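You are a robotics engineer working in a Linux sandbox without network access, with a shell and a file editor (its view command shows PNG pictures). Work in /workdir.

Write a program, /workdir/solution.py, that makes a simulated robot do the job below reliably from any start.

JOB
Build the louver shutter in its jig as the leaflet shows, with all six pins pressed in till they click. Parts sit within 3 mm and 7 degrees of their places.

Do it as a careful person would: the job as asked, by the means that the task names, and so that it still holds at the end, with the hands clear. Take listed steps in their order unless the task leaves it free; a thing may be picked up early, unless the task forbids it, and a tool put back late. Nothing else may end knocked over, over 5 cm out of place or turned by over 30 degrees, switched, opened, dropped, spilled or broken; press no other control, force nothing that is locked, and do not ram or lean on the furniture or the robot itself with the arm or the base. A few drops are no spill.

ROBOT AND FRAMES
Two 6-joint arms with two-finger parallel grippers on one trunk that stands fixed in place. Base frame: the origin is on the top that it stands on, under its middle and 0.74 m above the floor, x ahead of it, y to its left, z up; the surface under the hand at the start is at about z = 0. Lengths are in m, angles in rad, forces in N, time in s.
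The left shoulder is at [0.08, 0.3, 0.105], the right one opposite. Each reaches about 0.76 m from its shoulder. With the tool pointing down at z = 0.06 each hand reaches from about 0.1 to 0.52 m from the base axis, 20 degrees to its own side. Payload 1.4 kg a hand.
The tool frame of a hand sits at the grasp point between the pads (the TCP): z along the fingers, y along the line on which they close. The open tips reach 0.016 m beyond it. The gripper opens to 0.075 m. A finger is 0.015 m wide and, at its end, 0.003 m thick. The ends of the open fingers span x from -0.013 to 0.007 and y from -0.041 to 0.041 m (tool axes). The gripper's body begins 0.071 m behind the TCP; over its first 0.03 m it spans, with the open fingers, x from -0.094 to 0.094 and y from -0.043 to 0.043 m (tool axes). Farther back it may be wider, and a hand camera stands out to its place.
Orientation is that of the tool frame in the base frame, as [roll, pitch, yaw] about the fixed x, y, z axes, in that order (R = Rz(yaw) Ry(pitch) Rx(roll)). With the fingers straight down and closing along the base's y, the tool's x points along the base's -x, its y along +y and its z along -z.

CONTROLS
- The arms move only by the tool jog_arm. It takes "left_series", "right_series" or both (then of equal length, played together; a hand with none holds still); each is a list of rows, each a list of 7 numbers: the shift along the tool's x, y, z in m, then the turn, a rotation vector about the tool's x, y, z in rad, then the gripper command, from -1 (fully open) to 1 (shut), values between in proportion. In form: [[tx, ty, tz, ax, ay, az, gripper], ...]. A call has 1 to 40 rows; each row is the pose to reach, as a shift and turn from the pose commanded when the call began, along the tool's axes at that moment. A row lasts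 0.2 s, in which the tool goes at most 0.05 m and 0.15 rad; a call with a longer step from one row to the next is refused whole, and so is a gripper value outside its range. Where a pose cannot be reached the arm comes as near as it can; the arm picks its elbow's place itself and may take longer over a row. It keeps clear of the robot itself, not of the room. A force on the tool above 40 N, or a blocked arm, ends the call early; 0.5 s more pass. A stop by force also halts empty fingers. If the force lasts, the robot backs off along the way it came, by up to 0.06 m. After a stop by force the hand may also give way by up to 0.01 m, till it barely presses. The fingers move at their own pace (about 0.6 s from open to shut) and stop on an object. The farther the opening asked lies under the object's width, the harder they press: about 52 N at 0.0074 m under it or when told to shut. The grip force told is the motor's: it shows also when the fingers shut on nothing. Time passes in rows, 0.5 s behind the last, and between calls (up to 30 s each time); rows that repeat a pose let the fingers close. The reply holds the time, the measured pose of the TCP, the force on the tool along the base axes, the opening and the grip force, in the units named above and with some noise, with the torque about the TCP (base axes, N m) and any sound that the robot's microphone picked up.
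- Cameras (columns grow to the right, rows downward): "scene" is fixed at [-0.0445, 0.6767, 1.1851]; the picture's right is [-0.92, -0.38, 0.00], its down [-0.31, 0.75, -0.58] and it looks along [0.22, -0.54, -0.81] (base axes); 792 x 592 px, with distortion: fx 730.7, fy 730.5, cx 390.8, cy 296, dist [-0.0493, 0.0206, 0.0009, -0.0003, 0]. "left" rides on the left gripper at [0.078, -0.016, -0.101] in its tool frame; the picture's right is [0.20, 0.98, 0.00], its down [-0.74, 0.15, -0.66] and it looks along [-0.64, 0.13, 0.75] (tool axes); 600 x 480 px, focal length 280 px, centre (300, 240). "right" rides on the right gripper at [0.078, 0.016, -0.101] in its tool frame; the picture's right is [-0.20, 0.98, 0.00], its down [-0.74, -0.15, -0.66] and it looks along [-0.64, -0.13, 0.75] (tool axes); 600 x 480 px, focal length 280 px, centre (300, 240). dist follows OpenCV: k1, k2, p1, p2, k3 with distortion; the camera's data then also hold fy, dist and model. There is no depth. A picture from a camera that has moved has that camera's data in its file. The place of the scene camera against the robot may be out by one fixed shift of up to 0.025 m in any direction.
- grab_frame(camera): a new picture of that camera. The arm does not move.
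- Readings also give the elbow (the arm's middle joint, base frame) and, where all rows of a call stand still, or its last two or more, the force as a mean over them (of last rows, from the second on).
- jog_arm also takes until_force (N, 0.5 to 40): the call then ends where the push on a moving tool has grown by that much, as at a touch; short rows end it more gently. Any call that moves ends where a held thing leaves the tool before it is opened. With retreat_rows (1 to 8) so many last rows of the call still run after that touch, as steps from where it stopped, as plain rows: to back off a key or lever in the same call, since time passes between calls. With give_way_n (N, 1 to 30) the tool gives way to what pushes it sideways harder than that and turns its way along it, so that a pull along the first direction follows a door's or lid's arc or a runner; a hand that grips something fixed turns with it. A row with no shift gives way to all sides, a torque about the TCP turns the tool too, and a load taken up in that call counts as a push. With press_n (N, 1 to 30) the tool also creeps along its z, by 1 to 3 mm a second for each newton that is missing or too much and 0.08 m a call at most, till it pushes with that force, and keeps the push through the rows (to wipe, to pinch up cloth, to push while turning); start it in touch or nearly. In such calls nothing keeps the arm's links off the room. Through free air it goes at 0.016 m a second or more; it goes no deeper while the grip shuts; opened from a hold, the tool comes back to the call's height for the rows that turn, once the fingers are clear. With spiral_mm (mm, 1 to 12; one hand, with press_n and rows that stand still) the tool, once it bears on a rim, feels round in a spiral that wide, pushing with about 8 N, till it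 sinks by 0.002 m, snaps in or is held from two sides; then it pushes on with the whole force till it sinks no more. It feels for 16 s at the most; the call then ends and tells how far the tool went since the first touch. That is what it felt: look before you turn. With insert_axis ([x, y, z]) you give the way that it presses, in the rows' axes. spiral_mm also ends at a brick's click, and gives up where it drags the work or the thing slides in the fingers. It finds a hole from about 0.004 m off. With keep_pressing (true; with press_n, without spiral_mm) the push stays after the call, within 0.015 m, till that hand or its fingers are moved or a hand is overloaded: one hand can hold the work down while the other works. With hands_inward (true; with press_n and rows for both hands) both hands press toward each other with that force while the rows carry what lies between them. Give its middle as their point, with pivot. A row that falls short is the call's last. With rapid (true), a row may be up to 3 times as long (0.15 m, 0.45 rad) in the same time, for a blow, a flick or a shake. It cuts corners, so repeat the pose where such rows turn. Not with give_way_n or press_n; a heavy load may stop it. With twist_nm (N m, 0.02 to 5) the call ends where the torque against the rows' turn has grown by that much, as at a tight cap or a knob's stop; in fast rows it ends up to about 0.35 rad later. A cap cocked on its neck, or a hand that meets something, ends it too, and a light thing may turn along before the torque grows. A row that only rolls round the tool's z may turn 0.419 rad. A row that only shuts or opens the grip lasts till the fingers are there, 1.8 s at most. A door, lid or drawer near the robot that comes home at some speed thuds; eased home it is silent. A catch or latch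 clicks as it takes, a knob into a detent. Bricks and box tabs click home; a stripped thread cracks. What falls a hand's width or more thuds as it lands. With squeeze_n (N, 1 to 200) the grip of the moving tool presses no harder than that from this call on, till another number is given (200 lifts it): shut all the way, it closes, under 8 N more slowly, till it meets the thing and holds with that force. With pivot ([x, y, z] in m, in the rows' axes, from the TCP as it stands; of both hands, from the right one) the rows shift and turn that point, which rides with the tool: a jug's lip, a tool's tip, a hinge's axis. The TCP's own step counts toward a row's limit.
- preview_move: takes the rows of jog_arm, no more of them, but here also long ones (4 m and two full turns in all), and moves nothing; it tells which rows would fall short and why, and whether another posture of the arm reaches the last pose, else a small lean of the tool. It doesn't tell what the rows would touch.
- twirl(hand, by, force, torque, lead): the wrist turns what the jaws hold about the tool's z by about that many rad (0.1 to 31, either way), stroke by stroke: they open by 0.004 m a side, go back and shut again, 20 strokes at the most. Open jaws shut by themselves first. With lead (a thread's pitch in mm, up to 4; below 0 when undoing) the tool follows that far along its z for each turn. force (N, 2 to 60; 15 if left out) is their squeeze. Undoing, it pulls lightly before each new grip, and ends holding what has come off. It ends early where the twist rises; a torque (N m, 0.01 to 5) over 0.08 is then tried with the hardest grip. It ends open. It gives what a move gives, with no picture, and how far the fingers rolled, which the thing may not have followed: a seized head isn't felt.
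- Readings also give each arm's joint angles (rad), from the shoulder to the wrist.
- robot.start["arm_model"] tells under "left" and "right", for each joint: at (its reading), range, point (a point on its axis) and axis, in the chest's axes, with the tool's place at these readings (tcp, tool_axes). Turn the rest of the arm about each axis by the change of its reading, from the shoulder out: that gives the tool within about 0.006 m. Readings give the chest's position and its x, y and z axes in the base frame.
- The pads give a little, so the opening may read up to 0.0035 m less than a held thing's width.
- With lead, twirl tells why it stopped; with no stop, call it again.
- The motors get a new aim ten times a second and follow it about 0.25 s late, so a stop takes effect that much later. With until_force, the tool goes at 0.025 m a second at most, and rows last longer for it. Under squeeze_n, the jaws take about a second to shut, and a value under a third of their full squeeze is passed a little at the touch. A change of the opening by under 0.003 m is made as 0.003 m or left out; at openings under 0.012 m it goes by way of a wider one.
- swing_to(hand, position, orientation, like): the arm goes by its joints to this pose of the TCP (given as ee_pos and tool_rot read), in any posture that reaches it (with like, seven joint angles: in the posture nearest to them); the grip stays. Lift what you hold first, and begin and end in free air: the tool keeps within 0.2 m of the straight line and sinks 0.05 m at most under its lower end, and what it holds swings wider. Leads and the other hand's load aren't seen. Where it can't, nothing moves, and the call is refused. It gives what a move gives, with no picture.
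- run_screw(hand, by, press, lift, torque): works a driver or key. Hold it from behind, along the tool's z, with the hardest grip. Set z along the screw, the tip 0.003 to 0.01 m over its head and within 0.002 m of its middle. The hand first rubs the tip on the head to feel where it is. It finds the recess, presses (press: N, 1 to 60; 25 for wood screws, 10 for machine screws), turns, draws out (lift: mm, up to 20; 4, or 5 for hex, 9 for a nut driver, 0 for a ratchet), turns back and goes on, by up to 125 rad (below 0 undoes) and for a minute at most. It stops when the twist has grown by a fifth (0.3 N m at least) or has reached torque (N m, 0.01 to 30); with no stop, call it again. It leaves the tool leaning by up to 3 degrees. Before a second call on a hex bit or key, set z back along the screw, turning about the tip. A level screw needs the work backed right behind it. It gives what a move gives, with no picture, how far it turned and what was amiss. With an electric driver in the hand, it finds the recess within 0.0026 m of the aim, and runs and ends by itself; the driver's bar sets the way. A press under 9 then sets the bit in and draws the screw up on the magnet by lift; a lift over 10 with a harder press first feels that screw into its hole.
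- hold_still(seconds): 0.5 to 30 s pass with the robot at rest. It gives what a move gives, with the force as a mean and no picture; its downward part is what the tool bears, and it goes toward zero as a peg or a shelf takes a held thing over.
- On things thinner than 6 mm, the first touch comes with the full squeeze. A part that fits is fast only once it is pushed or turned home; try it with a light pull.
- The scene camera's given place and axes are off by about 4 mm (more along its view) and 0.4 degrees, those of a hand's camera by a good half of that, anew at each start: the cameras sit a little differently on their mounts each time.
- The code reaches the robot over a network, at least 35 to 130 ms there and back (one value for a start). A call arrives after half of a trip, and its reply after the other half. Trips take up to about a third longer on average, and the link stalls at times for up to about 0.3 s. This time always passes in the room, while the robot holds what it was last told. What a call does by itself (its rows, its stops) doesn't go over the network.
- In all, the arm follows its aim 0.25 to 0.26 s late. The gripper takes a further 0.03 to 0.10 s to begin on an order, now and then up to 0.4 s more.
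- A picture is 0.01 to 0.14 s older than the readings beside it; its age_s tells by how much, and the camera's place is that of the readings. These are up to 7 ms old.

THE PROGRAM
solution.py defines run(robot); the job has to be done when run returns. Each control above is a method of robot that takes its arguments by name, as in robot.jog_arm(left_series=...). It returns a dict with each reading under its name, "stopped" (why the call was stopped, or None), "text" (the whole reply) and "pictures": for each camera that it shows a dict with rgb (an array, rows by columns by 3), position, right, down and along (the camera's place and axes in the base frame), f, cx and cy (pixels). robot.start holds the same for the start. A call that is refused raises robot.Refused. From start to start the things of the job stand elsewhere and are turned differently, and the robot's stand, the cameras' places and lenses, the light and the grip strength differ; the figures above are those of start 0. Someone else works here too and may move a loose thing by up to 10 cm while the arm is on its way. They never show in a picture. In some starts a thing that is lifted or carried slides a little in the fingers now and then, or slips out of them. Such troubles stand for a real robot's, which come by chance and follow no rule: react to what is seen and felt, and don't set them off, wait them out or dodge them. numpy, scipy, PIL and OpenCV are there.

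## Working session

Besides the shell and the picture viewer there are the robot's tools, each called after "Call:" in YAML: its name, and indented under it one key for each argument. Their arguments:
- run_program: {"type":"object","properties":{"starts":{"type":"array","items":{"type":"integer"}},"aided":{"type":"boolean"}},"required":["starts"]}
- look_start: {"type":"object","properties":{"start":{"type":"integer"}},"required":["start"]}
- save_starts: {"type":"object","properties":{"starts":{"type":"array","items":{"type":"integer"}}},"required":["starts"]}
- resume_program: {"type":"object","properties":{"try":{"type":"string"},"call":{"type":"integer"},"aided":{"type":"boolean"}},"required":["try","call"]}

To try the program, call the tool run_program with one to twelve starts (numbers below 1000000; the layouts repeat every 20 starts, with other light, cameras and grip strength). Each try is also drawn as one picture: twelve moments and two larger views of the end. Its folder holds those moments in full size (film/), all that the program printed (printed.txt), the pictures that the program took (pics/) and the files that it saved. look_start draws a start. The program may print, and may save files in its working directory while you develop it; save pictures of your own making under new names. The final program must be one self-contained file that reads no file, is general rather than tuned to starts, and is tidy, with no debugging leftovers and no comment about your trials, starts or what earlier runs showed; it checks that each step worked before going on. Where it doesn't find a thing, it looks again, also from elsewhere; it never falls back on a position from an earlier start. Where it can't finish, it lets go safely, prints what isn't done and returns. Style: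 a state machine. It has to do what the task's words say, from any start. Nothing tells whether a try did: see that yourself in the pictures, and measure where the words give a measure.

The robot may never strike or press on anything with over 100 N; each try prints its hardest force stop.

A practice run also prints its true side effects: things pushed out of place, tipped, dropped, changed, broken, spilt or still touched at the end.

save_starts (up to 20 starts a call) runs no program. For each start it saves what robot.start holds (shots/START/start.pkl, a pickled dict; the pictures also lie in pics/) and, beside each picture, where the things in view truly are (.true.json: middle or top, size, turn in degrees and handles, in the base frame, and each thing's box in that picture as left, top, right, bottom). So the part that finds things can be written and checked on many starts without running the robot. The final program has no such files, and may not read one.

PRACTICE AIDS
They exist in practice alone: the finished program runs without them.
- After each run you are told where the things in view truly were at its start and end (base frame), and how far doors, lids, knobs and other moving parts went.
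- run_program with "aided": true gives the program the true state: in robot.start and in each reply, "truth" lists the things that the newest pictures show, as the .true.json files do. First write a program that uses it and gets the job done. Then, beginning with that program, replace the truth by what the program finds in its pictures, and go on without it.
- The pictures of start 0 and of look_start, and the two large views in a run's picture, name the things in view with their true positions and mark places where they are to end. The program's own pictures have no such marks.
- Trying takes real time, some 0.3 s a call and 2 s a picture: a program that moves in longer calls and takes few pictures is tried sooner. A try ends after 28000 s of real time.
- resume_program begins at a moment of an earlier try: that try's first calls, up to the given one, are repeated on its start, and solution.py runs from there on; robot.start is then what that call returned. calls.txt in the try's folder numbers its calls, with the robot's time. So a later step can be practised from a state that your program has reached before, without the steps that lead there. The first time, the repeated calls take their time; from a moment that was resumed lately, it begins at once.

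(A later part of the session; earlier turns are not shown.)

```bash
cd /workdir; cat src/f_plan.py src/g_skills.py
```

```text
# ---------------------------------------------------------------- grips and plans

HALF_TURNS = np.array([np.eye(4)] + [pose(rotation=turn(np.pi * axis)) for axis in (X, Y, Z)])
SPINS = np.array([pose(rotation=turn(angle * DEG * Z)) for angle in range(0, 360, 10)])


class Grip:
    """A way to hold a part: the tool's pose in the part's frame, and the way back in the tool's own."""

    def __init__(self, place, away, width, opening, cost, spot):
        self.pose, self.away, self.width, self.opening, self.cost, self.spot = place, away, width, opening, cost, spot

    def on(self, part_pose, back=0.0):
        return part_pose @ self.pose @ pose(back * self.away)

    def turned(self, symmetry):
        return Grip(symmetry @ self.pose, self.away, self.width, self.opening, self.cost, self.spot)


def plank_grips(shape, spot, opening, depths, alongs):
    """Grips on a plank's "sides", as it is fitted, or on its "top" and bottom; earlier values are preferred."""
    quarter = int(spot == "top")
    width, height = np.roll(shape.boxes[0, 1, 1:], quarter)
    grips = []
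    for (i, along), (k, depth), pitch in product(enumerate(alongs), enumerate(depths), np.arange(-3, 7) * 0.1):
        R = upright(0, pitch)
        place = pose((along * MM - TIP * R[0, 2], 0, height - depth * MM - np.min(TIP_CORNERS @ R[2])), R)
        grips.append(Grip(pose(rotation=turn(quarter * 90 * DEG * X)) @ place, R[2], 2 * width, opening * MM,
                          0.2 * i + 0.3 * k + abs(pitch) + 2 * pitch ** 2 + quarter, spot))
    return grips


def pin_grips():
    """Grips from the side on a pin's "shank" or "head", and from the "end" on its head."""
    grips = []
    pad = np.array([finger_slice(z, 1, 0)[k] for z in np.arange(-8, 15.6, 0.5) for k in (0, 2)]) * MM
    level = pose(rotation=turn(90 * DEG * Y))
    for backward, pitch, depth in product((0, 1), np.arange(-20, 41, 10) * DEG, (5, 3.5)):
        R = upright(np.pi * backward, pitch)
        along, _, height = R @ pad.T
        lift = -depth * MM - height.min()
        at_axis, by_head = along[height + lift < 0], along[height + lift < 7.5 * MM]
        cost = 0.2 * (5 - depth) + 0.5 * abs(pitch)
        shift = 2.2 * MM - by_head.min()
        contact = 11.8 * MM - shift - at_axis.min()
        if contact > 4.5 * MM:
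            grips.append(Grip(level @ pose((shift, 0, lift), R), R[2], 5.6 * MM, 14 * MM,
                              cost + 0.5 * backward + 0.1 * (9.6 - contact / MM), "shank"))
        grips.append(Grip(level @ pose((0.5 * MM - at_axis.max(), 0, lift), R), R[2], 15 * MM, 23 * MM, cost + 1.5 * (1 - backward), "head"))
    for tilt in np.array([0, 10, 20, 30, 38, 44]) * DEG:
        R = turn(tilt * Y) @ DOWN
        point = np.array([(1 + 6 * tilt) * MM, 0, TIP])
        origin = point + R[:, 2] * (np.min((TIP_CORNERS - point) @ R[:, 2]) - 1.5 * MM)
        grips.append(Grip(inverse(pose(origin, R)), R[:, 2], 15 * MM, 24 * MM, 3 * tilt ** 2, "end"))
    return grips


class Kind:
    """What there is to know for handling one kind of part; lengths count along a seat's z."""

    def __init__(self, symmetries, grips, hover, shortfall=0.0):
        self.symmetries, self.basic_grips, self.hover, self.shortfall = symmetries, grips, hover, shortfall
        self.grips = [grip.turned(symmetry) for grip in grips for symmetry in symmetries]


KINDS = {
    "rail": Kind(HALF_TURNS, plank_grips(RAIL, "sides", 48, (13,), (-15, 0, 15, -35, 35))
                 + plank_grips(RAIL, "top", 46, (13,), (0, -35, 35)), 0.045),
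    "slat": Kind(HALF_TURNS, plank_grips(SLAT, "sides", 22, (9, 6), (-15, 0, 15, -35, 35))
                 + plank_grips(SLAT, "top", 43, (4,), (0, -25, 25, -45, 45)), 0.068, 0.023),
    "strip": Kind(HALF_TURNS, plank_grips(STRIP, "sides", 46, (6,), (0, -20, 20, -45, 45))
                  + plank_grips(STRIP, "top", 24, (12,), (0, -50, 50)), 0.03),
    "pin": Kind(SPINS, pin_grips(), 0.035),
}


def hand_room(tools, opening, bodies):
    """How far the hand stays from the bodies at the tightest of the poses."""
    return clearance(apply_each(np.array(tools), hand_points(round(opening / MM))), bodies).min()


def obstacles(arm, part):
    return [body for body in arm.scene if body.kind != "hand" and body is not part]


def shortfall(arm, part, seat, in_hand, width):
    """How far before its seat a part has to be let go for the hand to stay clear; None if too far."""
    for short in np.r_[np.arange(0, KINDS[part.kind].shortfall, 3 * MM), KINDS[part.kind].shortfall]:
        if hand_room([seat @ pose(short * Z) @ inverse(in_hand)], width, obstacles(arm, part)) > (0.5 * MM if short else -0.5 * MM):
            return short
    return None


def berth(arm, part, seat, in_hand, width):
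    """The cost of fitting a part as it lies in a hand, and its pose in the hand as the seat has it."""
    kind = KINDS[part.kind]
    grips = kind.symmetries @ inverse(in_hand)
    ease = np.minimum(*(arm.model.ease(seat @ pose(height * Z) @ grips) for height in (0, kind.hover)))
    ease[(seat @ grips)[:, 2, 2] > -0.55] = -1
    for k in np.argsort(-ease)[:6]:
        short = shortfall(arm, part, seat, inverse(grips[k]), width) if ease[k] > 0 else None
        if short is not None:
            return 3 * (0.35 - ease[k]) + 10 * short, inverse(grips[k])
    return np.inf, None


def fitting_grips(arm, part, seat):
    """The grips with which an arm could fit a part, the cheapest first."""
    found = []
    for grip in sorted((g for g in KINDS[part.kind].basic_grips if g.spot in ("sides", "end")), key=lambda g: g.cost):
        if len(found) < 8:
            cost = berth(arm, part, seat, inverse(grip.pose), grip.width)[0]
            found += [(cost + grip.cost, grip)] if cost < np.inf else []
    return sorted(found, key=lambda f: f[0])


def pick_grips(arm, part):
    """The grips with which an arm reaches a resting part from above, each with its cost, the cheapest first."""
    grips = [grip for grip in KINDS[part.kind].grips if part.pose[2, :3] @ grip.pose[:3, 2] < -0.65]
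    if not grips:
        return []
    tools = np.array([[grip.on(part.pose, back) for grip in grips] for back in (0, 0.035)])
    ease = arm.model.ease(tools).min(0)
    costs = np.array([grip.cost for grip in grips]) + 3 * (0.35 - ease) + 2 * np.abs(tools[0, :, 2, 1])
    return [(costs[k], grips[k]) for k in np.argsort(costs) if ease[k] > 0]


def pick_room(arm, part, grip):
    tools = [shifted(grip.on(part.pose, back * MM), 2 * MM * Z) for back in (0, 7, 15, 30)]
    return hand_room(tools, grip.opening, obstacles(arm, part))


def plan_pick(arms, parts, seat):
    """The part, arm and grip with which a seat is filled most easily, handovers included."""
    final = {arm: min([cost for cost, _ in fitting_grips(arm, parts[0], seat)] + [9]) for arm in arms}
    options = []
    for part, (arm, other) in product(parts, (arms, arms[::-1])):
        for cost, grip in pick_grips(arm, part):
            passed = {"shank": 1 + final[other], "head": 1.5 + final[arm]}.get(grip.spot, min(1 + final[other], 2 + final[arm]))
            cost += part.doubt
            options.append((cost + (0 if grip.spot == "sides" else passed), cost, passed, part, arm, grip))
    best, plan = np.inf, None
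    for least, cost, passed, part, arm, grip in sorted(options, key=lambda o: o[0]):
        if least >= best:
            break
        room = pick_room(arm, part, grip)
        if room > 1.2 * MM:
            direct = berth(arm, part, seat, inverse(grip.pose), grip.width)[0] if grip.spot == "sides" else np.inf
            cost += min(direct, passed) + 0.4 * max(4 - room / MM, 0)
            if cost < best:
                best, plan = cost, (part, arm, grip)
    if plan is None:
        raise Trouble("no hand gets at the " + parts[0].kind)
    return plan


def room_between_hands(giver, grip):
    """The least gap between the hands while a grip takes over what the giver holds."""
    giving, part = pose(Z), pose(Z) @ giver.in_hand
    closed = [Body("hand", hand_shape(round(width / MM)), T) for width, T in ((giver.grip.width, giving), (grip.width, grip.on(part)))]
    coming = hand_room([grip.on(part, back * MM) for back in (0, 12, 35)], grip.opening, closed[:1])
    if coming < 2 * MM:
        return coming
    return min(coming, hand_room([giving @ pose(back * MM * giver.grip.away) for back in (0, 12, 35)], giver.grip.opening, closed[1:]))


def meeting(giver, taker, options):
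    """The best of the taker's grips, and a pose in the air at which both hands reach the part at ease."""
    random = np.random.default_rng(1)
    middle = apply(giver.model.base, (0.27, 0, 0.16))
    giving = np.array([inverse(giver.in_hand) @ pose(back * giver.grip.away) for back in (0, 0.05)])

    def score(places, chosen):
        total = -2 * places[:, 2, 3] - 0.25 * np.array([options[k][0] for k in chosen])
        taking = np.array([[grip.on(np.eye(4), back) for _, grip in options] for back in (0, 0.06)])[:, chosen]
        ease = []
        for arm, tools in ((giver, places @ giving[:, None]), (taker, places @ taking)):
            ease.append(arm.model.ease(tools).min(0))
            lowest = apply_each(tools[0], HAND_CORNERS)[..., 2].min(1)
            total += 0.12 * -(tools[0] @ arm.mount)[:, 2, 2] - 10 * np.maximum(0.085 - lowest, 0)
        return total + ease[0] + ease[1] + np.where(np.minimum(*ease) > 0.03, 0, 3 * np.minimum(*ease) - 1), np.minimum(*ease)

    count = 4000
    places = poses(middle + random.uniform(-1, 1, (count, 3)) * (0.07, 0.1, 0.05), Rotation.random(count, random_state=1).as_matrix())
    chosen = random.integers(len(options), size=count)
    for size in (0.3, 0.15, 0.07):
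        order = np.argsort(-score(places, chosen)[0])[:30]
        order = np.r_[order, np.repeat(order, 30)]
        nudge = size * random.normal(size=(len(order), 6)) * (np.arange(len(order)) >= 30)[:, None]
        places = poses(np.clip(places[order, :3, 3] + 0.1 * nudge[:, :3], middle - (0.09, 0.14, 0.06), middle + (0.09, 0.14, 0.07)),
                       Rotation.from_rotvec(nudge[:, 3:]).as_matrix() @ places[order, :3, :3])
        chosen = chosen[order]
    total, ease = score(places, chosen)
    around = obstacles(giver, giver.held)
    for k in np.argsort(-total)[:150]:
        grip = options[chosen[k]][1]
        tools = [grip.on(places[k], back) for back in (0, 0.06)] + list(places[k] @ giving)
        if ease[k] > 0.03 and min(hand_room(tools, 0.03, around), clearance(apply(places[k], giver.held.shape.points), around).min()) > 0.02:
            return grip, places[k]
    return None


def plan_pass(giver, taker, seat):
    """A handover after which the taker can fit the part, or else one that lets the giver take it anew."""
    kind = KINDS[giver.held.kind]
    relays = [(grip.cost, grip) for grip in kind.basic_grips if grip.spot in ("sides", "shank") and grip.cost < 0.45]
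    for wanted in (fitting_grips(taker, giver.held, seat), relays):
        options = []
        for (cost, basic), symmetry in product(wanted, kind.symmetries[::max(len(kind.symmetries) // 12, 1)]):
            grip = basic.turned(symmetry)
            room = room_between_hands(giver, grip) if cost < wanted[0][0] + 1 else 0
            crossed = 1 - abs((giver.in_hand @ grip.pose)[1, 1]) if giver.held.kind == "pin" else 1
            if room > 2 * MM:
                options.append((cost + 0.5 * max(4.5 - room / MM, 0) + 0.05 * max(10 - room / MM, 0) - 0.5 * crossed, grip))
        plan = meeting(giver, taker, sorted(options, key=lambda o: o[0])[:16]) if options else None
        if plan is not None:
            return plan
    return None


def vantage(arms, targets, weights, reach):
    """The arm and pose from which a camera has most of the weighted targets in view within a range."""
    random = np.random.default_rng(int(1e6 * weights.sum()))
    count, best = 500, (0, None, None)
    spots = targets[random.choice(len(targets), count, p=weights / weights.sum())]
    for arm in arms:
        spots[:, 2] = np.maximum(reach * random.uniform(0.3, 0.45, count), 0.085)
        places = spots + random.normal(size=(count, 3)) * (0.05, 0.05, 0)
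        outward = places - apply(arm.model.base, arm.chain.points[0])
        yaws = np.arctan2(outward[:, 1], outward[:, 0]) + random.normal(0, 0.6, count)
        tools = poses(places, [upright(yaw, pitch) for yaw, pitch in zip(yaws, random.uniform(-0.35, 0.6, count))])
        view = arm.view_of(arm.robot.start["pictures"][arm.side])
        for tool in tools[arm.model.ease(tools) > 0.05]:
            view.camera = tool @ arm.mount
            sight = targets - view.eye
            distance = np.linalg.norm(sight, axis=1)
            gain = np.sum(weights * view.shows(view.project(targets), 25) * (distance < reach) * -sight[:, 2] / distance)
            if gain > best[0] and hand_room([tool], arm.opening, obstacles(arm, None)) > 0.025:
                best = gain, arm, tool
    return best[1:]


# ---------------------------------------------------------------- skills

def refine(arm, view, body, covariance, pivot=None, least=0.6):
    """Moves a body to where the view shows it; tells whether it was found."""
    others = [other for other in arm.scene if other is not body]
    if body is arm.held and body.shape.hulls:
        view = copy(view)
        view.hidden = np.zeros_like(view.hidden)
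    else:
        others.remove(arm.hand)
    match = locate_body(view, body, others, covariance, pivot)
    found = match.count >= 15 and match.share >= least
    if found:
        body.pose = match.motion @ body.pose
        if body is arm.held:
            arm.hold(body, inverse(arm.tool) @ body.pose)
    return found


def check_held(arm, view, loose=1.0):
    """Measures how the held part lies in the fingers, also if it has slid there."""
    tool = arm.tool
    pivot = arm.held.pose[:3, 3] if arm.held.kind == "pin" else tool[:3, 3]
    for loose, least in ((loose, 0.7), (4, 0.7), (10, 0.7), (loose, 0.55)):
        covariance = spread((2 * min(loose, 4), 0.3, 1.2 * min(loose, 4)), (0.3, 1.5 * loose, 0.3), tool[:3, :3])
        if refine(arm, view, arm.held, covariance, pivot, least):
            return True
    return False


def look_at_frame(arm, frame):
    """A picture by which the frame, with all that is fitted in it, is brought up to date."""
    view, before = arm.look(frame), frame.pose
    if view.oriented and refine(arm, view, frame, FRAME_PLAY):
        for body in arm.scene:
            if body.fitted:
                body.pose = frame.pose @ inverse(before) @ body.pose
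    return view


def squared(in_hand, grip, kind):
    """A part's pose in the hand once the pads have squared it and brought it to the middle."""
    R, middle = in_hand[:3, :3], in_hand[:3, 3]
    if kind == "pin":
        return pose(middle * (1, 0, 1), turn(np.cross(R[:, 2], unit(R[:, 2] * (1, 0, 1)))) @ R)
    face = R @ grip.pose[:3, 1]
    return pose(middle * (1, 0, 1), turn(np.cross(face, Y)) @ R)


def close_on(arm, part, grip):
    """Shuts the fingers and makes sure by their opening that they hold the part."""
    arm.grip = grip
    arm.open_to(0)
    if not -3.5 * MM < arm.opening - grip.width < 1.5 * MM:
        arm.let_go(grip.opening)
        arm.withdraw(0.035)
        raise Trouble(f"the fingers missed the {part.kind}")
    arm.hold(part, squared(inverse(arm.tool) @ part.pose, grip, part.kind))


def sight(arm, part, loose):
    """Looks for a resting part where it is taken to lie, and then a little way round."""
    view = arm.look()
    for loose, least in ((loose, 0.72), (3, 0.72), (7, 0.75)):
        tilt = (3, 3, 4 * loose) if part.kind == "pin" else (0.6 * loose, 0.3 * loose, 0.6 * loose)
        axes = None if part.kind == "pin" else part.pose[:3, :3]
        covariance = spread((1.5 * loose, 1.5 * loose, 0.3 + 0.2 * loose), 0.01) + spread(0.01, tilt, axes)
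        if refine(arm, view, part, covariance, least=least):
            return
    raise Missing(part)


def pick_up(arm, part, grip):
    """Takes a resting part; tells whether it did, which it does not if the part lay otherwise than planned for."""
    planned, arm.asked, arm.grip = part.pose, grip.opening, grip
    arm.travel(grip.on(part.pose, 0.03))
    sight(arm, part, 1.3)
    change = gap(planned, part.pose)
    if np.linalg.norm(change[:3]) + 0.05 * np.linalg.norm(change[3:]) > 12 * MM or pick_room(arm, part, grip) < 0.5 * MM:
        return False
    if part.kind != "rail" and grip.opening - grip.width < 16 * MM:
        arm.settle(grip.on(part.pose, 0.013))
        sight(arm, part, 0.6)
    arm.creep(grip.on(part.pose), step=0.003)
    close_on(arm, part, grip)
    arm.withdraw(0.04)
    check_held(arm, arm.look())
    return True


def hand_over(giver, taker, grip, place):
    part = giver.held
    giver.travel(place @ inverse(giver.in_hand))
    check_held(giver, giver.look(), 0.5)
    taker.asked, taker.grip = grip.opening, grip
    taker.travel(grip.on(part.pose, 0.045))
    seen = refine(taker, taker.look(), part, spread(2, 1))
    taker.settle(grip.on(part.pose, 0.016))
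    if not refine(taker, taker.snap(), part, spread(1.2 if seen else 3, 0.7)):
        taker.withdraw(0.04)
        raise Trouble(f"the {taker.side} camera does not show the {part.kind} in the other hand")
    taker.creep(grip.on(part.pose), step=0.003)
    close_on(taker, part, grip)
    giver.let_go(giver.grip.opening)
    giver.withdraw(0.045)
    giver.park()
    taker.jog([taker.aim])


class Fitting:
    """Brings what an arm holds to a seat in the frame; offsets are in mm along the seat's axes."""

    def __init__(self, arm, frame, seat):
        self.arm, self.frame, self.seat, self.part = arm, frame, seat, arm.held

    def goal(self, x, y, z, tilt=0.0):
        return self.frame.pose @ self.seat @ place(x, y, z, turn(-tilt * DEG * Y)) @ inverse(self.arm.in_hand)

    def offset(self, point=(0, 0, 0)):
        return apply(inverse(self.frame.pose @ self.seat) @ self.part.pose, np.array(point) * MM) / MM

    def check(self, loose):
        if not check_held(self.arm, look_at_frame(self.arm, self.frame), loose):
            raise Trouble(f"the {self.part.kind} is not to be seen in the hand")

    def approach(self, x, y, far, near, tilt=0.0):
        self.arm.travel(self.goal(x, y, far, tilt))
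        self.check(0.7)
        self.arm.settle(self.goal(x, y, near, tilt))
        self.check(0.4)

    def push(self, *offsets, step=0.0015):
        return self.arm.creep(*(self.goal(*offset) for offset in offsets), step=step, strained=True)

    def back_out(self, height, reason):
        self.arm.slide(self.arm.tool @ pose(height * MM * (self.arm.in_hand[:3, 2])), step=0.004)
        raise Trouble(reason)

    def rail(self):
        self.approach(0, 0, 45, 31)
        self.push((0, 0, 29), (0, 0, 17))
        if self.offset()[2] > 20.5:
            self.back_out(15, "the rail does not enter its pockets")
        self.push((0, 0, -2), step=0.002)
        self.arm.let_go(0.04)
        self.arm.withdraw(0.04)

    def slat(self):
        """The near end goes into its groove first and is drawn against its back; then the far end comes down."""
        short = shortfall(self.arm, self.part, self.frame.pose @ self.seat, self.arm.in_hand, self.arm.grip.width) / MM
        near = -np.sign(self.arm.in_hand[0, 0])
        self.approach(1.5 * near, -1, 68, 50, 5 * near)
        self.push((1.5 * near, -1, 48, 5 * near), (1.5 * near, -0.8, 33, 5 * near), (-8 * near, -1, 33, 5 * near))
        self.push((-7 * near, -1, max(short, 23)), step=0.001)
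        self.check(1.5)
        if max(self.offset((end, 0, 0))[2] for end in (-76, 76)) > 29.5:
            self.back_out(30, "the slat does not enter its grooves")
        if short < 20:
            self.push((0, 0, 20), (0, 0, short), step=0.002)
        self.arm.let_go(0.012)
        self.arm.withdraw(0.03)

    def strip(self):
        """It comes down a little outside and slides in against the frame's end rails."""
        out = np.sign(self.seat[:3, 3] @ self.seat[:3, 1])
        self.approach(0, 3 * out, 25, 9)
        self.push((0, 3 * out, 1), (0, -1.5 * out, 0.5), (0, -1.5 * out, -1), step=0.001)
        self.arm.let_go(0.04)
        self.arm.slide(shifted(self.arm.tool, 0.03 * Z), step=0.005)

    def pin(self):
        self.approach(0, 0, 35, 20)
        self.push((0, 0, 18), (0, 0, 9))
        if self.offset()[2] > 12.5:
            self.back_out(12, "the pin does not enter its hole")
        self.arm.heard = ""
        for depth in range(1, -15, -3):
            if not self.push((0, 0, depth)) or "snap" in self.arm.heard or self.arm.force > 33:
                break
        self.arm.slide(self.goal(0, 0, 1))
        self.arm.let_go(0.022)
        self.arm.withdraw(0.025)
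```

```bash
cd /workdir; cat src/h_machine.py dev/rec.py dev/t_slats.py dev/t_pins.py; cat tmp/ed.py tmp/fake.py tmp/v.py tmp/mkres.py
```

```text
# ---------------------------------------------------------------- the state machine

class Job:
    def __init__(self, kind, seat, name):
        self.kind, self.seat, self.name = kind, seat, name
        self.part, self.done, self.tries = None, False, 0


class Builder:
    """Each state is a method that does one step and returns the next state."""

    TOUR = ((0.3, 0.0, 0.0, 0.05, 0.0), (0.24, 0.45, 0.7, 0.0, 0.0), (0.36, 0.7, -0.5, 0.3, 0.0),
            (0.42, 0.85, 0.0, 0.75, 0.0), (0.34, 0.3, 0.2, 0.2, 0.6), (0.28, 0.1, -0.3, 0.1, -0.45))

    def __init__(self, robot):
        self.robot, self.scene = robot, kit()
        self.frame = self.scene[1]
        self.arms = [Arm(robot, side, self.scene) for side in ("left", "right")]
        self.jobs = [Job("rail", RAIL_SEAT, "middle rail")]
        for kind, seats in (("slat", SLAT_SEATS), ("strip", STRIP_SEATS), ("pin", PIN_SEATS)):
            self.jobs += [Job(kind, seat, f"{kind} {k + 1}") for k, seat in enumerate(seats)]
        self.job = self.plan = self.trouble = None

    @property
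    def seat(self):
        return self.frame.pose @ self.job.seat

    @property
    def holder(self):
        return next((arm for arm in self.arms if arm.held is not None), None)

    def other(self, arm):
        return self.arms[1 - self.arms.index(arm)]

    def loose(self, kind):
        return [body for body in self.scene if body.kind == kind and not body.fitted]

    def run(self, state):
        while state is not None:
            try:
                state = state()
            except (Trouble, self.robot.Refused) as trouble:
                self.trouble, state = trouble, self.recover

    def find_jig(self):
        for arm in self.arms:
            if not arm.find_jig(self.robot.start["pictures"][arm.side]):
                raise Trouble("the jig is not to be seen")
        return self.calibrate

    def calibrate(self):
        """Each arm looks at the jig from a few postures, well above it, and learns its own errors."""
        for arm, inward in zip(self.arms, (-1, 1)):
            for radius, bearing, roll, pitch, lean in self.TOUR:
                R = turn(inward * bearing * Z)
                T = pose(arm.chain.points[0] * (1, 1, 0) + radius * R[:, 0] + 0.14 * Z,
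                         R @ turn(inward * lean * X) @ upright(inward * roll, pitch))
                arm.travel(arm.model.base @ T)
                arm.look()
            arm.park()
        return self.choose

    def choose(self):
        self.job = next((job for job in self.jobs if not job.done), None)
        if self.job is None:
            return self.finish
        parts = self.loose(self.job.kind)
        if not parts:
            return self.search
        self.plan = plan_pick(self.arms, parts if self.job.kind == "pin" else parts[:1], self.seat)
        return self.fetch

    def search(self):
        grid = np.array(list(product(np.arange(-0.14, 0.3, 0.02), np.arange(-0.54, -0.18, 0.02), [0.02])))
        weights = np.ones(len(grid))
        for _ in range(8):
            arm, tool = vantage(self.arms, grid, weights, 0.27)
            self.other(arm).park()
            arm.asked = FULL_OPENING
            arm.travel(tool)
            view = arm.look()
            weights[view.shows(view.project(grid), 20) & (np.linalg.norm(grid - view.eye, axis=1) < 0.27)] *= 0.15
            around = obstacles(arm, None)
            for head in round_spots(view, around, 10):
                share, found = fit_pin(view, head, around)
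                if share > 0.7 and all(np.linalg.norm(found[:3, 3] - pin.pose[:3, 3]) > 12 * MM for pin in self.scene if pin.kind == "pin"):
                    self.scene.append(Body("pin", PIN, found))
                    self.scene[-1].doubt = 10 * max(0.9 - share, 0)
            if sum(pin.doubt < 0.8 for pin in self.scene if pin.kind == "pin") >= 6:
                break
        return self.choose

    def fetch(self):
        part, arm, grip = self.plan
        self.other(arm).park()
        return self.route if pick_up(arm, part, grip) else self.choose

    def route(self):
        arm = self.holder
        in_hand = berth(arm, arm.held, self.seat, arm.in_hand, arm.grip.width)[1]
        if in_hand is not None:
            arm.hold(arm.held, in_hand)
            return self.fit
        self.plan = plan_pass(arm, self.other(arm), self.seat)
        if self.plan is None:
            raise Trouble("no handover")
        return self.hand_over

    def hand_over(self):
        giver = self.holder
        self.other(giver).park()
        hand_over(giver, self.other(giver), *self.plan)
        return self.route

    def fit(self):
        arm = self.holder
        self.job.part = arm.held
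        getattr(Fitting(arm, self.frame, self.job.seat), self.job.kind)()
        self.job.part.fitted = True
        self.plan = arm
        return self.check

    def check(self):
        arm, part = self.plan, self.job.part
        if self.job.kind == "slat":
            for lean, back in ((15, 0.02), (35, 0.04)):
                T = pose(self.seat[:3, 3] + (-0.015, -back, 0.075), turn(lean * DEG * X) @ DOWN)
                if arm.reaches(T):
                    arm.travel(T)
                    break
            part.pose = between(part.pose, self.seat, 0.6)
        view = look_at_frame(arm, self.frame)
        refine(arm, view, part, spread((1, 1, 6 if self.job.kind == "slat" else 2), 1, self.seat[:3, :3]))
        self.job.done = True
        return self.choose

    def recover(self):
        print("trouble:", self.trouble)
        if self.job is None:
            return None
        self.job.tries += 1
        if self.job.tries > 3:
            return None
        if isinstance(self.trouble, Missing):
            part = self.trouble.part
            if part.kind != "pin":
                arm = min(self.arms, key=lambda a: np.linalg.norm(a.tool[:3, 3] - part.pose[:3, 3]))
                for k in range(3):
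                    arm, tool = vantage(self.arms, apply(part.pose, part.shape.points) * (1, 1, 0) + 0.03 * Z, np.ones(len(part.shape.points)) + k, 0.3)
                    self.other(arm).park()
                    arm.asked = FULL_OPENING
                    arm.travel(tool)
                    arm.look()
                self.scene.remove(part)
                return self.choose if part.kind == "slat" else None
            self.scene.remove(part)
        return self.choose if self.holder is None else self.route

    def finish(self):
        for arm in self.arms:
            arm.park()


def run(robot):
    builder = Builder(robot)
    builder.run(builder.find_jig)

# ---- development recorder
import pickle, time, sys, traceback
np.set_printoptions(precision=2, suppress=True, linewidth=200)
LOG, VIEWS, SAVES, OUT = [], [], {}, open('log.txt', 'w')
BEGUN, CAP_SECONDS = time.time(), 3300
def md(g): return np.asarray(g) * np.r_[[1e3] * 3, [1 / DEG] * 3]
def fm(v, p=1): return '[' + ' '.join('%.*f' % (p, x) for x in v) + ']'
def note(*a): print(REC.n, *a, file=OUT, flush=True)
class Rec:
    def __init__(self, robot):
        self.r, self.start, self.n, self.Refused, self.t = robot, robot.start, 0, robot.Refused, 0
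    def __getattr__(self, name):
        def call(**kw):
            self.n += 1
            if time.time() - BEGUN > CAP_SECONDS or self.n > 1800: raise RuntimeError('development cap reached')
            out = getattr(self.r, name)(**kw)
            if name != 'grab_frame':
                self.t = out['t']
                LOG.append(('call', self.n, name, kw, {k: v for k, v in out.items() if k != 'pictures'}))
                extra = [l for l in out['text'].split('\n') if l and not l.startswith(('t:', 'left_', 'right_', 'chest', 'left joints', 'right joints'))]
                if extra: note('   TEXT', extra)
            elif out.get('truth'):
                LOG.append(('pic', self.n, kw['camera'], out.get('truth')))
            return out
        return call
def callers(): return '<'.join(f.name for f in traceback.extract_stack()[::-1] if not f.name.startswith('w_') and f.name not in ('callers', 'look', 'snap', 'look_at_frame'))[:28].split('<run')[0]
def record(arm, view):
    VIEWS[-1].update(camera=view.camera.copy(), tool=arm.tool, opening=arm.opening, mount=arm.mount, scene=[(b.kind, b.pose.copy(), b.fixed) for b in arm.scene], hands=[b.shape.boxes[0, :, 1] for b in arm.scene if b.kind == 'hand'])
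def patch():
    global refine, locate_body, locate_camera
    snap, orient, creep, refine0, lb, lc = Arm.snap, Arm.orient, Arm.creep, refine, locate_body, locate_camera
    last = {}
    def w_snap(arm):
        view = snap(arm); VIEWS.append(dict(tag=callers(), n=REC.n, h=arm.side, f=view.focal)); record(arm, view); return view
    def w_lb(*a, **k): last['m'] = lb(*a, **k); return last['m']
    def w_lc(*a, **k): last['m'] = lc(*a, **k); return last['m']
    def w_orient(arm, view, *a):
        old = arm.tool; ok = orient(arm, view, *a); record(arm, view); m = last['m']
        note('  ', arm.side[0], VIEWS[-1]['tag'], 'orient', 'ok' if ok else 'FAILED', m.count, '%.2f' % m.share, fm(md(gap(old, arm.tool)))); return ok
    def w_refine(arm, view, body, *a, **k):
        old = body.pose; ok = refine0(arm, view, body, *a, **k); record(arm, view); m = last['m']; g = gap(old, m.motion @ old)
        if body is arm.held or body.kind == 'pin' and body.pose[2, 3] > 0.08: R = arm.tool[:3, :3]; g = np.r_[g[:3] @ R, g[3:] @ R]
        if body.kind != 'frame' or not ok: note('     ', body.kind, 'held' if body is arm.held else 'at ' + fm(body.pose[:3, 3] / MM), 'ok' if ok else 'FAILED', m.count, '%.2f' % m.share, fm(md(g)))
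        return ok
    def w_creep(arm, *goals, **k):
        ok = creep(arm, *goals, **k); note('  ', arm.side[0], callers(), 'miss', fm(md(gap(goals[-1], arm.tool))), 'F', fm(arm.reply[arm.side + '_wrist_force']), arm.opening); return ok
    Arm.snap, Arm.orient, Arm.creep, refine, locate_body, locate_camera = w_snap, w_orient, w_creep, w_refine, w_lb, w_lc
def freeze(b, state):
    ix = lambda x: None if x is None else b.scene.index(x)
    return dict(state=state, scene=[(x.kind, {k: v for k, v in vars(x).items() if k != 'shape'}) for x in b.scene],
                arms=[dict(aim=a.aim, mount=a.mount, bias=a.bias.copy(), asked=a.asked, opening=a.opening, in_hand=a.in_hand, held=ix(a.held), grip=a.grip and vars(a.grip),
                           model={k: copy(v) for k, v in vars(a.model).items() if k != 'chain'}) for a in b.arms],
                jobs=[dict(vars(j), part=ix(j.part) if j.part in b.scene else None) for j in b.jobs], job=b.jobs.index(b.job) if b.job else None)
def thaw(b, s):
    shapes = dict(pin=PIN, jig=b.scene[0].shape, frame=b.frame.shape, leaflet=LEAFLET, wall=WALL, rail=RAIL, slat=SLAT, strip=STRIP, hand=hand_shape(75))
    b.scene[:] = [Body(k, shapes[k]) for k, _ in s['scene']]
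    for x, (_, v) in zip(b.scene, s['scene']): vars(x).update(v)
    b.frame = b.scene[1]
    for a, v, hand in zip(b.arms, s['arms'], [x for x in b.scene if x.kind == 'hand']):
        vars(a.model).update(v['model']); vars(a).update({k: x for k, x in v.items() if k not in ('model', 'held', 'grip')}); a.hand = hand
        a.held = None if v['held'] is None else b.scene[v['held']]
        if v['grip']: a.grip = Grip(*[None] * 6); vars(a.grip).update(v['grip'])
        a.carry()
    b.jobs = [Job(j['kind'], j['seat'], j['name']) for j in s['jobs']]
    for j, v in zip(b.jobs, s['jobs']): vars(j).update(v, part=None if v['part'] is None else b.scene[v['part']])
    b.job = None if s['job'] is None else b.jobs[s['job']]
RESUME = None
def tweak(b): pass
def run(robot):
    global REC
    REC = Rec(robot); patch()
    if RESUME: REC.start = RESUME['start']; REC.n = RESUME['n']
    b = Builder(REC); tweak(b)
    def wrap(name, f):
        def w_state():
            note('%s t=%.0f cpu=%.0f' % (name.upper(), REC.t, time.process_time()), b.job.name if b.job else '', b.trouble if name == 'recover' else '')
            if name in ('choose', 'route', 'search', 'press', 'inspect'): SAVES[REC.n] = freeze(b, name)
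            if name == 'fetch': note('  plan', b.plan[1].side, b.plan[2].spot, '%.2f' % b.plan[2].cost, fm(b.plan[0].pose[:3, 3] / MM), fm(b.plan[2].on(b.plan[0].pose)[:3, 2], 2))
            if name == 'hand_over': note('  plan', b.plan[0].spot, '%.2f' % b.plan[0].cost, fm(b.plan[1][:3, 3] / MM), fm(b.plan[0].on(b.plan[1])[:3, 2], 2))
            nxt = f()
            if name == 'check' and b.job.part: note('  OFF', b.job.name, fm(md(gap(np.eye(4), inverse(b.seat) @ b.job.part.pose))))
            return nxt
        return w_state
    for name in STATES:
        if hasattr(b, name): setattr(b, name, wrap(name, getattr(b, name)))
    try:
        if RESUME: thaw(b, RESUME['save']); tweak(b)
        b.run(getattr(b, RESUME['save']['state'] if RESUME else 'find_jig'))
    except Exception:
        note(traceback.format_exc()); raise
    finally:
        pickle.dump((LOG, VIEWS, SAVES, REC.start), open('log.pkl', 'wb'))
STATES = 'find_jig calibrate choose search fetch route hand_over fit check recover finish press mend inspect put_down give_up'.split()
def tweak(b): b.jobs = [j for j in b.jobs if j.kind in ('rail', 'slat')]
def tweak(b): b.jobs = [j for j in b.jobs if j.kind in ('strip', 'pin')][:5]
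def sub(path, old, new, count=1):
    path='/workdir/'+path
    s=open(path).read(); assert old in s, (path, old); open(path,'w').write(s.replace(old,new,count))
# kinematic stand-in for the robot, to catch programming errors before a real try
import sys,pickle,numpy as np
ns={}; exec(compile(open('/workdir/solution.py').read(),'solution.py','exec'),ns); globals().update({k:v for k,v in ns.items() if not k.startswith('__')})
class Fake:
    class Refused(Exception): pass
    def __init__(s,n):
        s.start=pickle.load(open(f'/workdir/shots/{n}/start.pkl','rb')); s.r=dict(s.start)
    def jog_arm(s,**kw):
        for h in ('left','right'):
            if h+'_series' in kw:
                row=kw[h+'_series'][-1]; T=read_pose(s.r,h)@pose(row[:3],turn(row[3:6]))
                s.r=dict(s.r); s.r[h+'_ee_pos']=T[:3,3]; s.r[h+'_tool_rot']=Rotation.from_matrix(T[:3,:3]).as_euler('xyz'); s.r[h+'_opening']=0.0375*(1-row[6])
        s.r=dict(s.r,text='',stopped=None); return s.r
    def grab_frame(s,camera):
        p=dict(s.start['pictures'][camera]); p['rgb']=p['rgb']*0+100; return {'pictures':{camera:p}}
ns['run'](Fake(int(sys.argv[1])))
from dev import *
# v.py run cols scale idx... [k=kinds] [c=x0,y0,x1,y1]
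LOG,V=load(sys.argv[1]); a=[x for x in sys.argv[4:] if '=' not in x]; o=dict(x.split('=') for x in sys.argv[4:] if '=' in x); sc=float(sys.argv[3])
if not a: print([(e['tag'],e['n']) for e in V.values()]); sys.exit()
ims=[overlay(V[int(i)],sc,o['k'].split(',') if 'k' in o else None) if o.get('k')!='none' else draw(mkview(V[int(i)])[0],[],sc) for i in a]
if 'c' in o:
    x0,y0,x1,y1=(int(int(x)*sc) for x in o['c'].split(',')); ims=[im[y0:y1,x0:x1].copy() for im in ims]
    for im,i in zip(ims,a): cv2.putText(im,'%s %s'%(V[int(i)]['tag'],V[int(i)]['n']),(5,18),0,0.6,(0,255,255),2)
tile(ims,int(sys.argv[2]),'a.png')
# mkres.py run call : writes dev/resume.py
import sys,glob,pickle,base64,zlib,numpy as np
L=pickle.load(open(sorted(glob.glob(f'/workdir/runs/{sys.argv[1]}*/log.pkl'))[-1],'rb'))
if len(sys.argv)<3: print([(n,s['state'],s['job']) for n,s in L[2].items()]); sys.exit()
n=int(sys.argv[2]); st=dict(L[3]); st['pictures']={k:dict(v,rgb=np.zeros((480,600,3),np.uint8)) for k,v in st['pictures'].items()}
blob=base64.b64encode(zlib.compress(pickle.dumps(dict(n=n,save=L[2][n],start=st)))).decode()
open('/workdir/dev/resume.py','w').write("import base64, zlib\nRESUME = pickle.loads(zlib.decompress(base64.b64decode('%s')))\n"%blob); print(L[2][n]['state'],len(blob))
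```

```bash
cd /workdir; ls runs | tail -30; ls runs/020*/ | head -60; cat tmp/dev.py
```

```text
006_start13
006_start7
007_start10
008_start10
008_start3
009_start0
009_start10
010_start6
011_start6
012_start0
012_start6
013_start1
013_start6
014_start0
014_start1
015_start0
015_start10
015_start3
015_start6
016_start1
016_start2
017_start6
018_start1
019_start1
020_start0
020_start10
020_start3
020_start4
020_start6
020_start7
runs/020_start0/:
calls.txt
film
film.png
log.pkl
log.txt
pics
printed.txt
solution.py

runs/020_start10/:
calls.txt
film
film.png
log.pkl
log.txt
pics
printed.txt
solution.py

runs/020_start3/:
calls.txt
film
film.png
log.txt
pics
printed.txt
solution.py

runs/020_start4/:
calls.txt
film
film.png
log.pkl
log.txt
pics
printed.txt
solution.py

runs/020_start6/:
calls.txt
film
film.png
log.pkl
log.txt
pics
printed.txt
solution.py

runs/020_start7/:
calls.txt
film
film.png
log.pkl
log.txt
pics
printed.txt
solution.py
import sys,glob,pickle,time
sys.path[:0]=['/workdir/src','/workdir/tmp']
for f in sorted(glob.glob('/workdir/src/[a-y]_*.py')): exec(compile(open(f).read(),f,'exec'))
np.set_printoptions(precision=3,suppress=True,linewidth=200)
def draw(view,lines,sc=2):
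    im=cv2.resize(view.rgb[:,:,::-1].astype(np.uint8),None,fx=sc,fy=sc,interpolation=cv2.INTER_CUBIC)
    e=cv2.resize(cv2.morphologyEx(view.hidden.astype(np.uint8),cv2.MORPH_GRADIENT,np.ones((2,2))),None,fx=sc,fy=sc); im[e>0]=(0,200,200)
    for m in lines:
        if m.line is None: continue
        for p,w in zip(m.line.pixels,m.weight):
            cv2.circle(im,tuple(int(v) for v in ((p+.5)*sc-.5)*8),8,(0,255,0) if w>0.15 else (0,0,255),-1,cv2.LINE_AA,3)
    return im[::-1,::-1].copy()
def tile(ims,cols,out):
    ims=list(ims)
    while len(ims)%cols: ims.append(np.zeros_like(ims[0]))
    cv2.imwrite(out,np.vstack([np.hstack(ims[i:i+cols]) for i in range(0,len(ims),cols)]))
SHAPES=dict(pin=PIN,hand=hand_shape(15),wall=WALL,jig=jig_shape(),frame=frame_shape(),leaflet=LEAFLET,rail=RAIL,slat=SLAT,strip=STRIP)
def load(run):
    d=sorted(glob.glob(f'/workdir/runs/{run}*/log.pkl'))[-1]; L=pickle.load(open(d,'rb'))
    fs=sorted([f for f in glob.glob(d[:-7]+'pics/*.png') if not f.split('/')[-1].startswith('000_')],key=lambda f:int(f.split('/')[-1].split('_')[0]))
    for e,f in zip(L[1][::-1],fs[::-1]): e['file']=f
    return L[0],{e['n']:e for e in L[1]}
def mkview(e):
    rgb=cv2.imread(e['file'])[:,:,::-1]
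    v=View(dict(rgb=rgb,f=e['f'],cx=300.,cy=240.),e['mount']); v.hidden=hand_mask(v,e['opening']); v.camera=e['camera'].copy()
    return v,[Body(k,SHAPES[k],p,f) for k,p,f in e['scene'] if k!='hand' or np.linalg.norm(p[:3,3]-e['tool'][:3,3])>1e-4]
def overlay(e,sc=1.5,kinds=None):
    v,S=mkview(e); B=[b for b in S if b.shape is not None and len(b.shape.edges) and (kinds is None or b.kind in kinds)]
    w=copy(v); w.hidden=v.hidden&False; line=outline_of(v,B,[b for b in S if b.shape is not None]); st,off=edge_peaks(v,line,1)
    im=draw(v,[Match(line=line,weight=st.max(1))],sc); [cv2.circle(im,tuple(int(x) for x in ((v.size-1-p+.5)*sc-.5)*8),6,(255,0,255),-1,cv2.LINE_AA,3) for b in S if b.kind=='pin' and w.shows(v.project(b.pose[:3,3])) for p in silhouette_of(w,b,[]).pixels]; cv2.putText(im,'%s %s'%(e['tag'],e['n']),(5,18),0,0.6,(0,255,255),2); return im
def md(g): return np.asarray(g) * np.r_[[1e3] * 3, [1 / DEG] * 3]
```

View /workdir/start0/pics/000_scene.png

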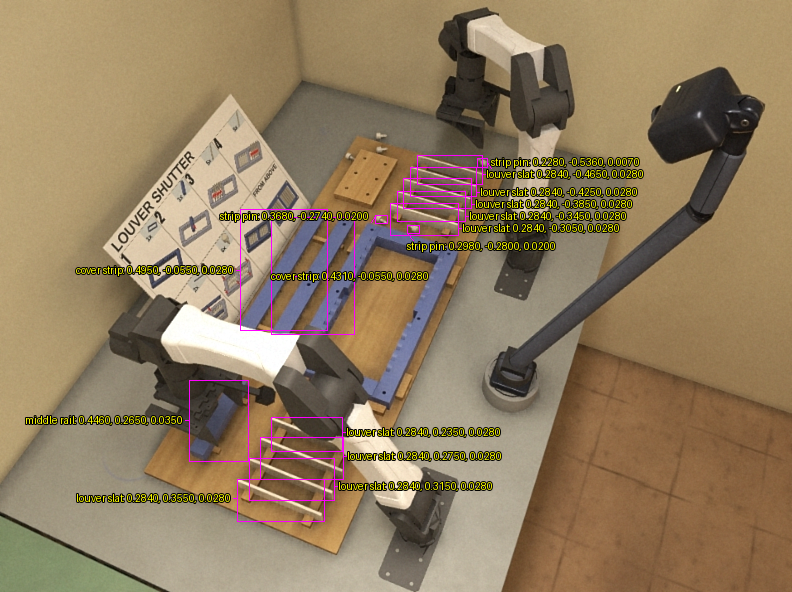

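```bash
cd /workdir; for s in 0 10 3 4 6 7; do echo "== $s"; awk '/FETCH.*middle rail/{p=1} /FETCH.*slat 1/{p=0} p' runs/020_start$s/log.txt | head -42 | cut -c1-150 | grep -v "orient ok\|ROUTE"; done
```

```text
== 0
26 FETCH t=45 cpu=4 middle rail 
26   plan left sides 0.28 [162.0 320.0 34.8] [-0.00 -0.20 -0.98]
28       rail at [161.3 320.7 35.2] ok 74 0.76 [-0.7 0.7 0.4 0.3 -0.4 0.2]
29    l pick_up<fetch miss [-0.5 -0.1 0.6 -0.0 -0.0 0.0] F [-4.3 0.7 -0.4] 0.0481
32       rail held ok 50 0.72 [-0.9 -0.1 1.3 0.0 -0.1 -0.1]
32 FIT t=59 cpu=5 middle rail 
34       rail held ok 42 0.72 [-0.4 0.2 0.7 0.0 -0.1 0.1]
35    l settle<approach<rail<fit miss [-0.4 0.9 -1.4 0.2 0.1 0.1] F [-0.7 0.8 -2.4] 0.0271
36    l settle<approach<rail<fit miss [-0.7 0.4 -0.8 0.2 0.1 0.1] F [0.8 -3.7 1.0] 0.0271
37    l settle<approach<rail<fit miss [-1.4 0.8 -1.5 0.1 0.2 -0.1] F [2.0 -3.8 1.1] 0.0271
38    l settle<approach<rail<fit miss [1.3 -1.1 1.3 -0.3 -0.1 0.3] F [-3.3 3.8 -0.6] 0.0271
39       rail held ok 48 0.86 [0.5 0.2 0.1 0.0 -0.5 0.1]
40    l push<rail<fit miss [0.7 -0.1 -1.0 0.1 -0.1 0.1] F [-0.9 1.9 -3.2] 0.0271
41    l push<rail<fit miss [0.2 0.0 1.2 -0.0 -0.1 -0.1] F [-0.3 0.2 -0.6] 0.0271
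43 CHECK t=91 cpu=5 middle rail 
44       rail at [0.8 -0.1 24.8] ok 62 0.97 [0.0 0.4 -2.3 -0.3 -0.2 -0.0]
44   OFF middle rail [0.2 0.4 -3.1 -0.4 -0.3 -0.1]
44 CHOOSE t=91 cpu=5 middle rail 
== 10
26 FETCH t=44 cpu=4 middle rail 
26   plan left sides 0.12 [162.0 320.0 34.8] [0.00 0.10 -1.00]
28       rail at [162.1 320.1 34.2] ok 102 1.00 [0.1 0.1 -0.6 -0.2 -0.2 -0.1]
29    l pick_up<fetch miss [0.2 0.1 0.4 0.0 0.0 -0.0] F [-1.3 0.8 1.2] 0.0481
32       rail held ok 68 0.99 [1.0 -0.4 -0.5 -0.0 0.2 -0.2]
32 FIT t=56 cpu=4 middle rail 
34       rail held FAILED 36 0.62 [0.0 0.1 -0.1 -0.0 -0.2 -0.0]
34       rail held ok 43 0.73 [-0.7 0.5 1.4 0.0 -1.0 0.3]
35    l settle<approach<rail<fit miss [-0.3 1.0 0.3 0.2 0.1 -0.1] F [1.3 -1.9 0.5] 0.027
36    l settle<approach<rail<fit miss [-0.1 0.1 -0.9 0.0 0.1 -0.0] F [-1.2 1.7 -1.2] 0.027
37       rail held FAILED 39 0.67 [0.5 0.1 0.1 0.0 -0.2 0.0]
37       rail held ok 45 0.82 [-0.6 0.0 -2.3 0.0 -3.0 0.2]
38    l push<rail<fit miss [-0.5 -0.3 1.6 -0.3 0.2 -0.1] F [-1.6 3.9 1.8] 0.027
39    l push<rail<fit miss [-2.3 1.2 11.3 -0.4 0.1 -0.2] F [3.5 1.5 27.4] 0.027
41 CHECK t=81 cpu=5 middle rail 
42       rail at [-2.6 1.1 37.1] FAILED 44 0.47 [0.3 -1.7 3.2 0.7 1.1 -2.2]
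42   OFF middle rail [-2.3 1.1 9.2 -0.4 0.1 -0.2]
42 CHOOSE t=81 cpu=5 middle rail 
== 3
26 FETCH t=45 cpu=4 middle rail 
26   plan left sides 0.28 [162.0 320.0 34.8] [0.00 0.20 -0.98]
28       rail at [162.3 320.3 34.1] ok 103 1.00 [0.3 0.3 -0.7 -0.2 -0.2 -0.1]
29    l pick_up<fetch miss [-0.1 -0.3 1.0 0.0 0.1 -0.1] F [1.3 -0.4 1.5] 0.0481
32       rail held ok 71 1.00 [0.7 -0.3 -0.8 -0.0 0.1 -0.2]
32 FIT t=58 cpu=4 middle rail 
34       rail held FAILED 44 0.69 [-0.6 0.2 0.4 0.0 -0.7 0.2]
34       rail held FAILED 44 0.69 [-0.7 0.3 0.6 0.0 -0.8 0.2]
34       rail held FAILED 44 0.69 [-0.7 0.3 0.6 0.0 -0.8 0.2]
34       rail held ok 44 0.69 [-0.6 0.2 0.4 0.0 -0.7 0.2]
35    l settle<approach<rail<fit miss [0.2 0.1 -0.8 0.3 0.1 -0.1] F [-2.1 2.2 -1.5] 0.027
36       rail held ok 48 0.80 [-0.1 -0.1 -0.2 0.0 -0.3 0.0]
37    l push<rail<fit miss [0.0 -0.1 0.2 0.1 -0.3 0.0] F [-0.1 0.9 0.1] 0.027
38    l push<rail<fit miss [0.4 0.4 1.4 0.1 -0.2 0.0] F [-1.7 3.0 0.9] 0.027
40 CHECK t=79 cpu=5 middle rail 
41       rail at [0.1 0.3 27.6] ok 79 0.90 [-0.8 -0.5 0.2 0.2 0.3 -0.0]
41   OFF middle rail [-0.4 -0.0 -0.3 0.3 0.1 0.0]
41 CHOOSE t=79 cpu=5 middle rail 
== 4
26 FETCH t=45 cpu=4 middle rail 
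26   plan left sides 0.12 [162.0 320.0 34.8] [0.00 0.10 -1.00]
28       rail at [162.1 320.1 34.2] ok 98 0.98 [0.1 0.1 -0.6 -0.3 -0.2 -0.0]
29    l pick_up<fetch miss [-0.8 -0.2 -0.1 -0.0 0.2 -0.1] F [-0.3 0.0 -0.9] 0.048
32       rail held ok 69 1.00 [0.3 -0.4 -0.9 0.0 0.3 -0.1]
32 FIT t=57 cpu=5 middle rail 
34       rail held FAILED 35 0.61 [0.7 0.1 -0.3 -0.0 -0.5 0.0]
34       rail held ok 43 0.73 [-0.3 0.5 1.4 0.0 -1.5 0.4]
35    l settle<approach<rail<fit miss [-0.9 0.9 -0.7 0.3 -0.0 0.0] F [-1.6 1.3 -2.0] 0.027
36    l settle<approach<rail<fit miss [0.6 -0.7 0.3 -0.0 -0.0 -0.1] F [-1.9 2.5 -1.6] 0.027
37       rail held ok 49 0.86 [-1.5 0.0 -0.9 0.0 -1.5 0.1]
38    l push<rail<fit miss [1.7 0.2 -0.6 0.0 -0.2 0.0] F [0.3 -0.1 -0.4] 0.027
39    l push<rail<fit miss [1.3 0.7 1.2 0.0 -0.2 0.0] F [0.7 -1.2 3.0] 0.027
41 CHECK t=82 cpu=5 middle rail 
42       rail at [0.1 0.1 27.1] ok 79 0.88 [-1.5 -0.8 -0.0 0.4 0.4 0.3]
42   OFF middle rail [-0.2 -0.1 -0.8 0.5 0.2 0.3]
42 CHOOSE t=82 cpu=5 middle rail 
== 6
26 FETCH t=45 cpu=4 middle rail 
26   plan left sides 0.12 [162.0 320.0 34.8] [0.00 0.10 -1.00]
28       rail at [162.0 320.1 34.2] ok 98 0.98 [0.0 0.1 -0.6 -0.3 -0.2 0.0]
29    l pick_up<fetch miss [-0.3 -0.6 -0.3 0.0 0.0 -0.0] F [1.2 0.9 1.1] 0.048
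32       rail held ok 68 0.99 [1.0 -0.5 -0.8 0.0 0.1 0.0]
32 FIT t=58 cpu=4 middle rail 
34       rail held FAILED 27 0.47 [0.6 0.1 -0.2 -0.0 -0.4 -0.0]
34       rail held ok 41 0.71 [-0.8 0.5 0.7 0.0 -2.2 0.4]
35    l settle<approach<rail<fit miss [0.3 -0.5 -0.6 0.2 0.1 -0.2] F [-2.4 2.0 -2.2] 0.027
36       rail held ok 40 0.71 [-0.1 0.1 0.1 0.0 -0.1 0.1]
37    l push<rail<fit miss [0.4 0.1 -1.2 -0.0 -0.1 -0.0] F [-1.1 0.7 -2.0] 0.027
38    l push<rail<fit miss [0.5 0.8 1.6 -0.1 -0.4 -0.0] F [0.8 -1.2 4.7] 0.027
40 CHECK t=80 cpu=5 middle rail 
41       rail at [0.5 0.4 26.6] ok 75 0.85 [-0.5 -0.7 -0.9 0.3 0.3 -0.0]
41   OFF middle rail [0.1 0.1 -1.3 0.2 -0.1 -0.1]
41 CHOOSE t=80 cpu=5 middle rail 
== 7
26 FETCH t=43 cpu=4 middle rail 
26   plan left sides 0.28 [162.0 320.0 34.8] [0.00 0.20 -0.98]
28       rail at [162.2 320.2 34.0] ok 100 0.98 [0.2 0.2 -0.8 0.2 -0.3 -0.0]
29    l pick_up<fetch miss [-0.3 0.2 0.3 0.1 0.1 -0.2] F [-3.5 -0.4 -0.7] 0.048
32       rail held ok 69 0.97 [-0.3 -0.4 -1.0 -0.1 0.8 -0.3]
32 FIT t=56 cpu=5 middle rail 
34       rail held FAILED 36 0.58 [0.1 0.0 -0.0 -0.0 -0.0 -0.0]
34       rail held ok 46 0.74 [-0.7 0.6 1.9 0.0 -0.5 0.3]
35    l settle<approach<rail<fit miss [0.1 0.5 0.2 0.1 0.0 -0.1] F [0.4 -1.1 0.3] 0.027
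36       rail held ok 49 0.84 [-0.3 0.1 -0.1 0.0 -0.4 -0.0]
37    l push<rail<fit miss [-0.4 0.7 1.1 -0.1 0.1 -0.4] F [1.6 -2.0 4.1] 0.027
38    l push<rail<fit miss [0.0 0.9 11.6 -0.4 -0.7 -0.5] F [-0.5 1.7 24.8] 0.027
40 CHECK t=78 cpu=5 middle rail 
41       rail at [-0.0 0.4 37.7] FAILED 42 0.48 [0.3 -1.3 2.2 0.2 -0.6 -0.2]
41   OFF middle rail [0.2 0.6 9.8 -0.4 -0.7 -0.5]
41 CHOOSE t=78 cpu=5 middle rail 
```

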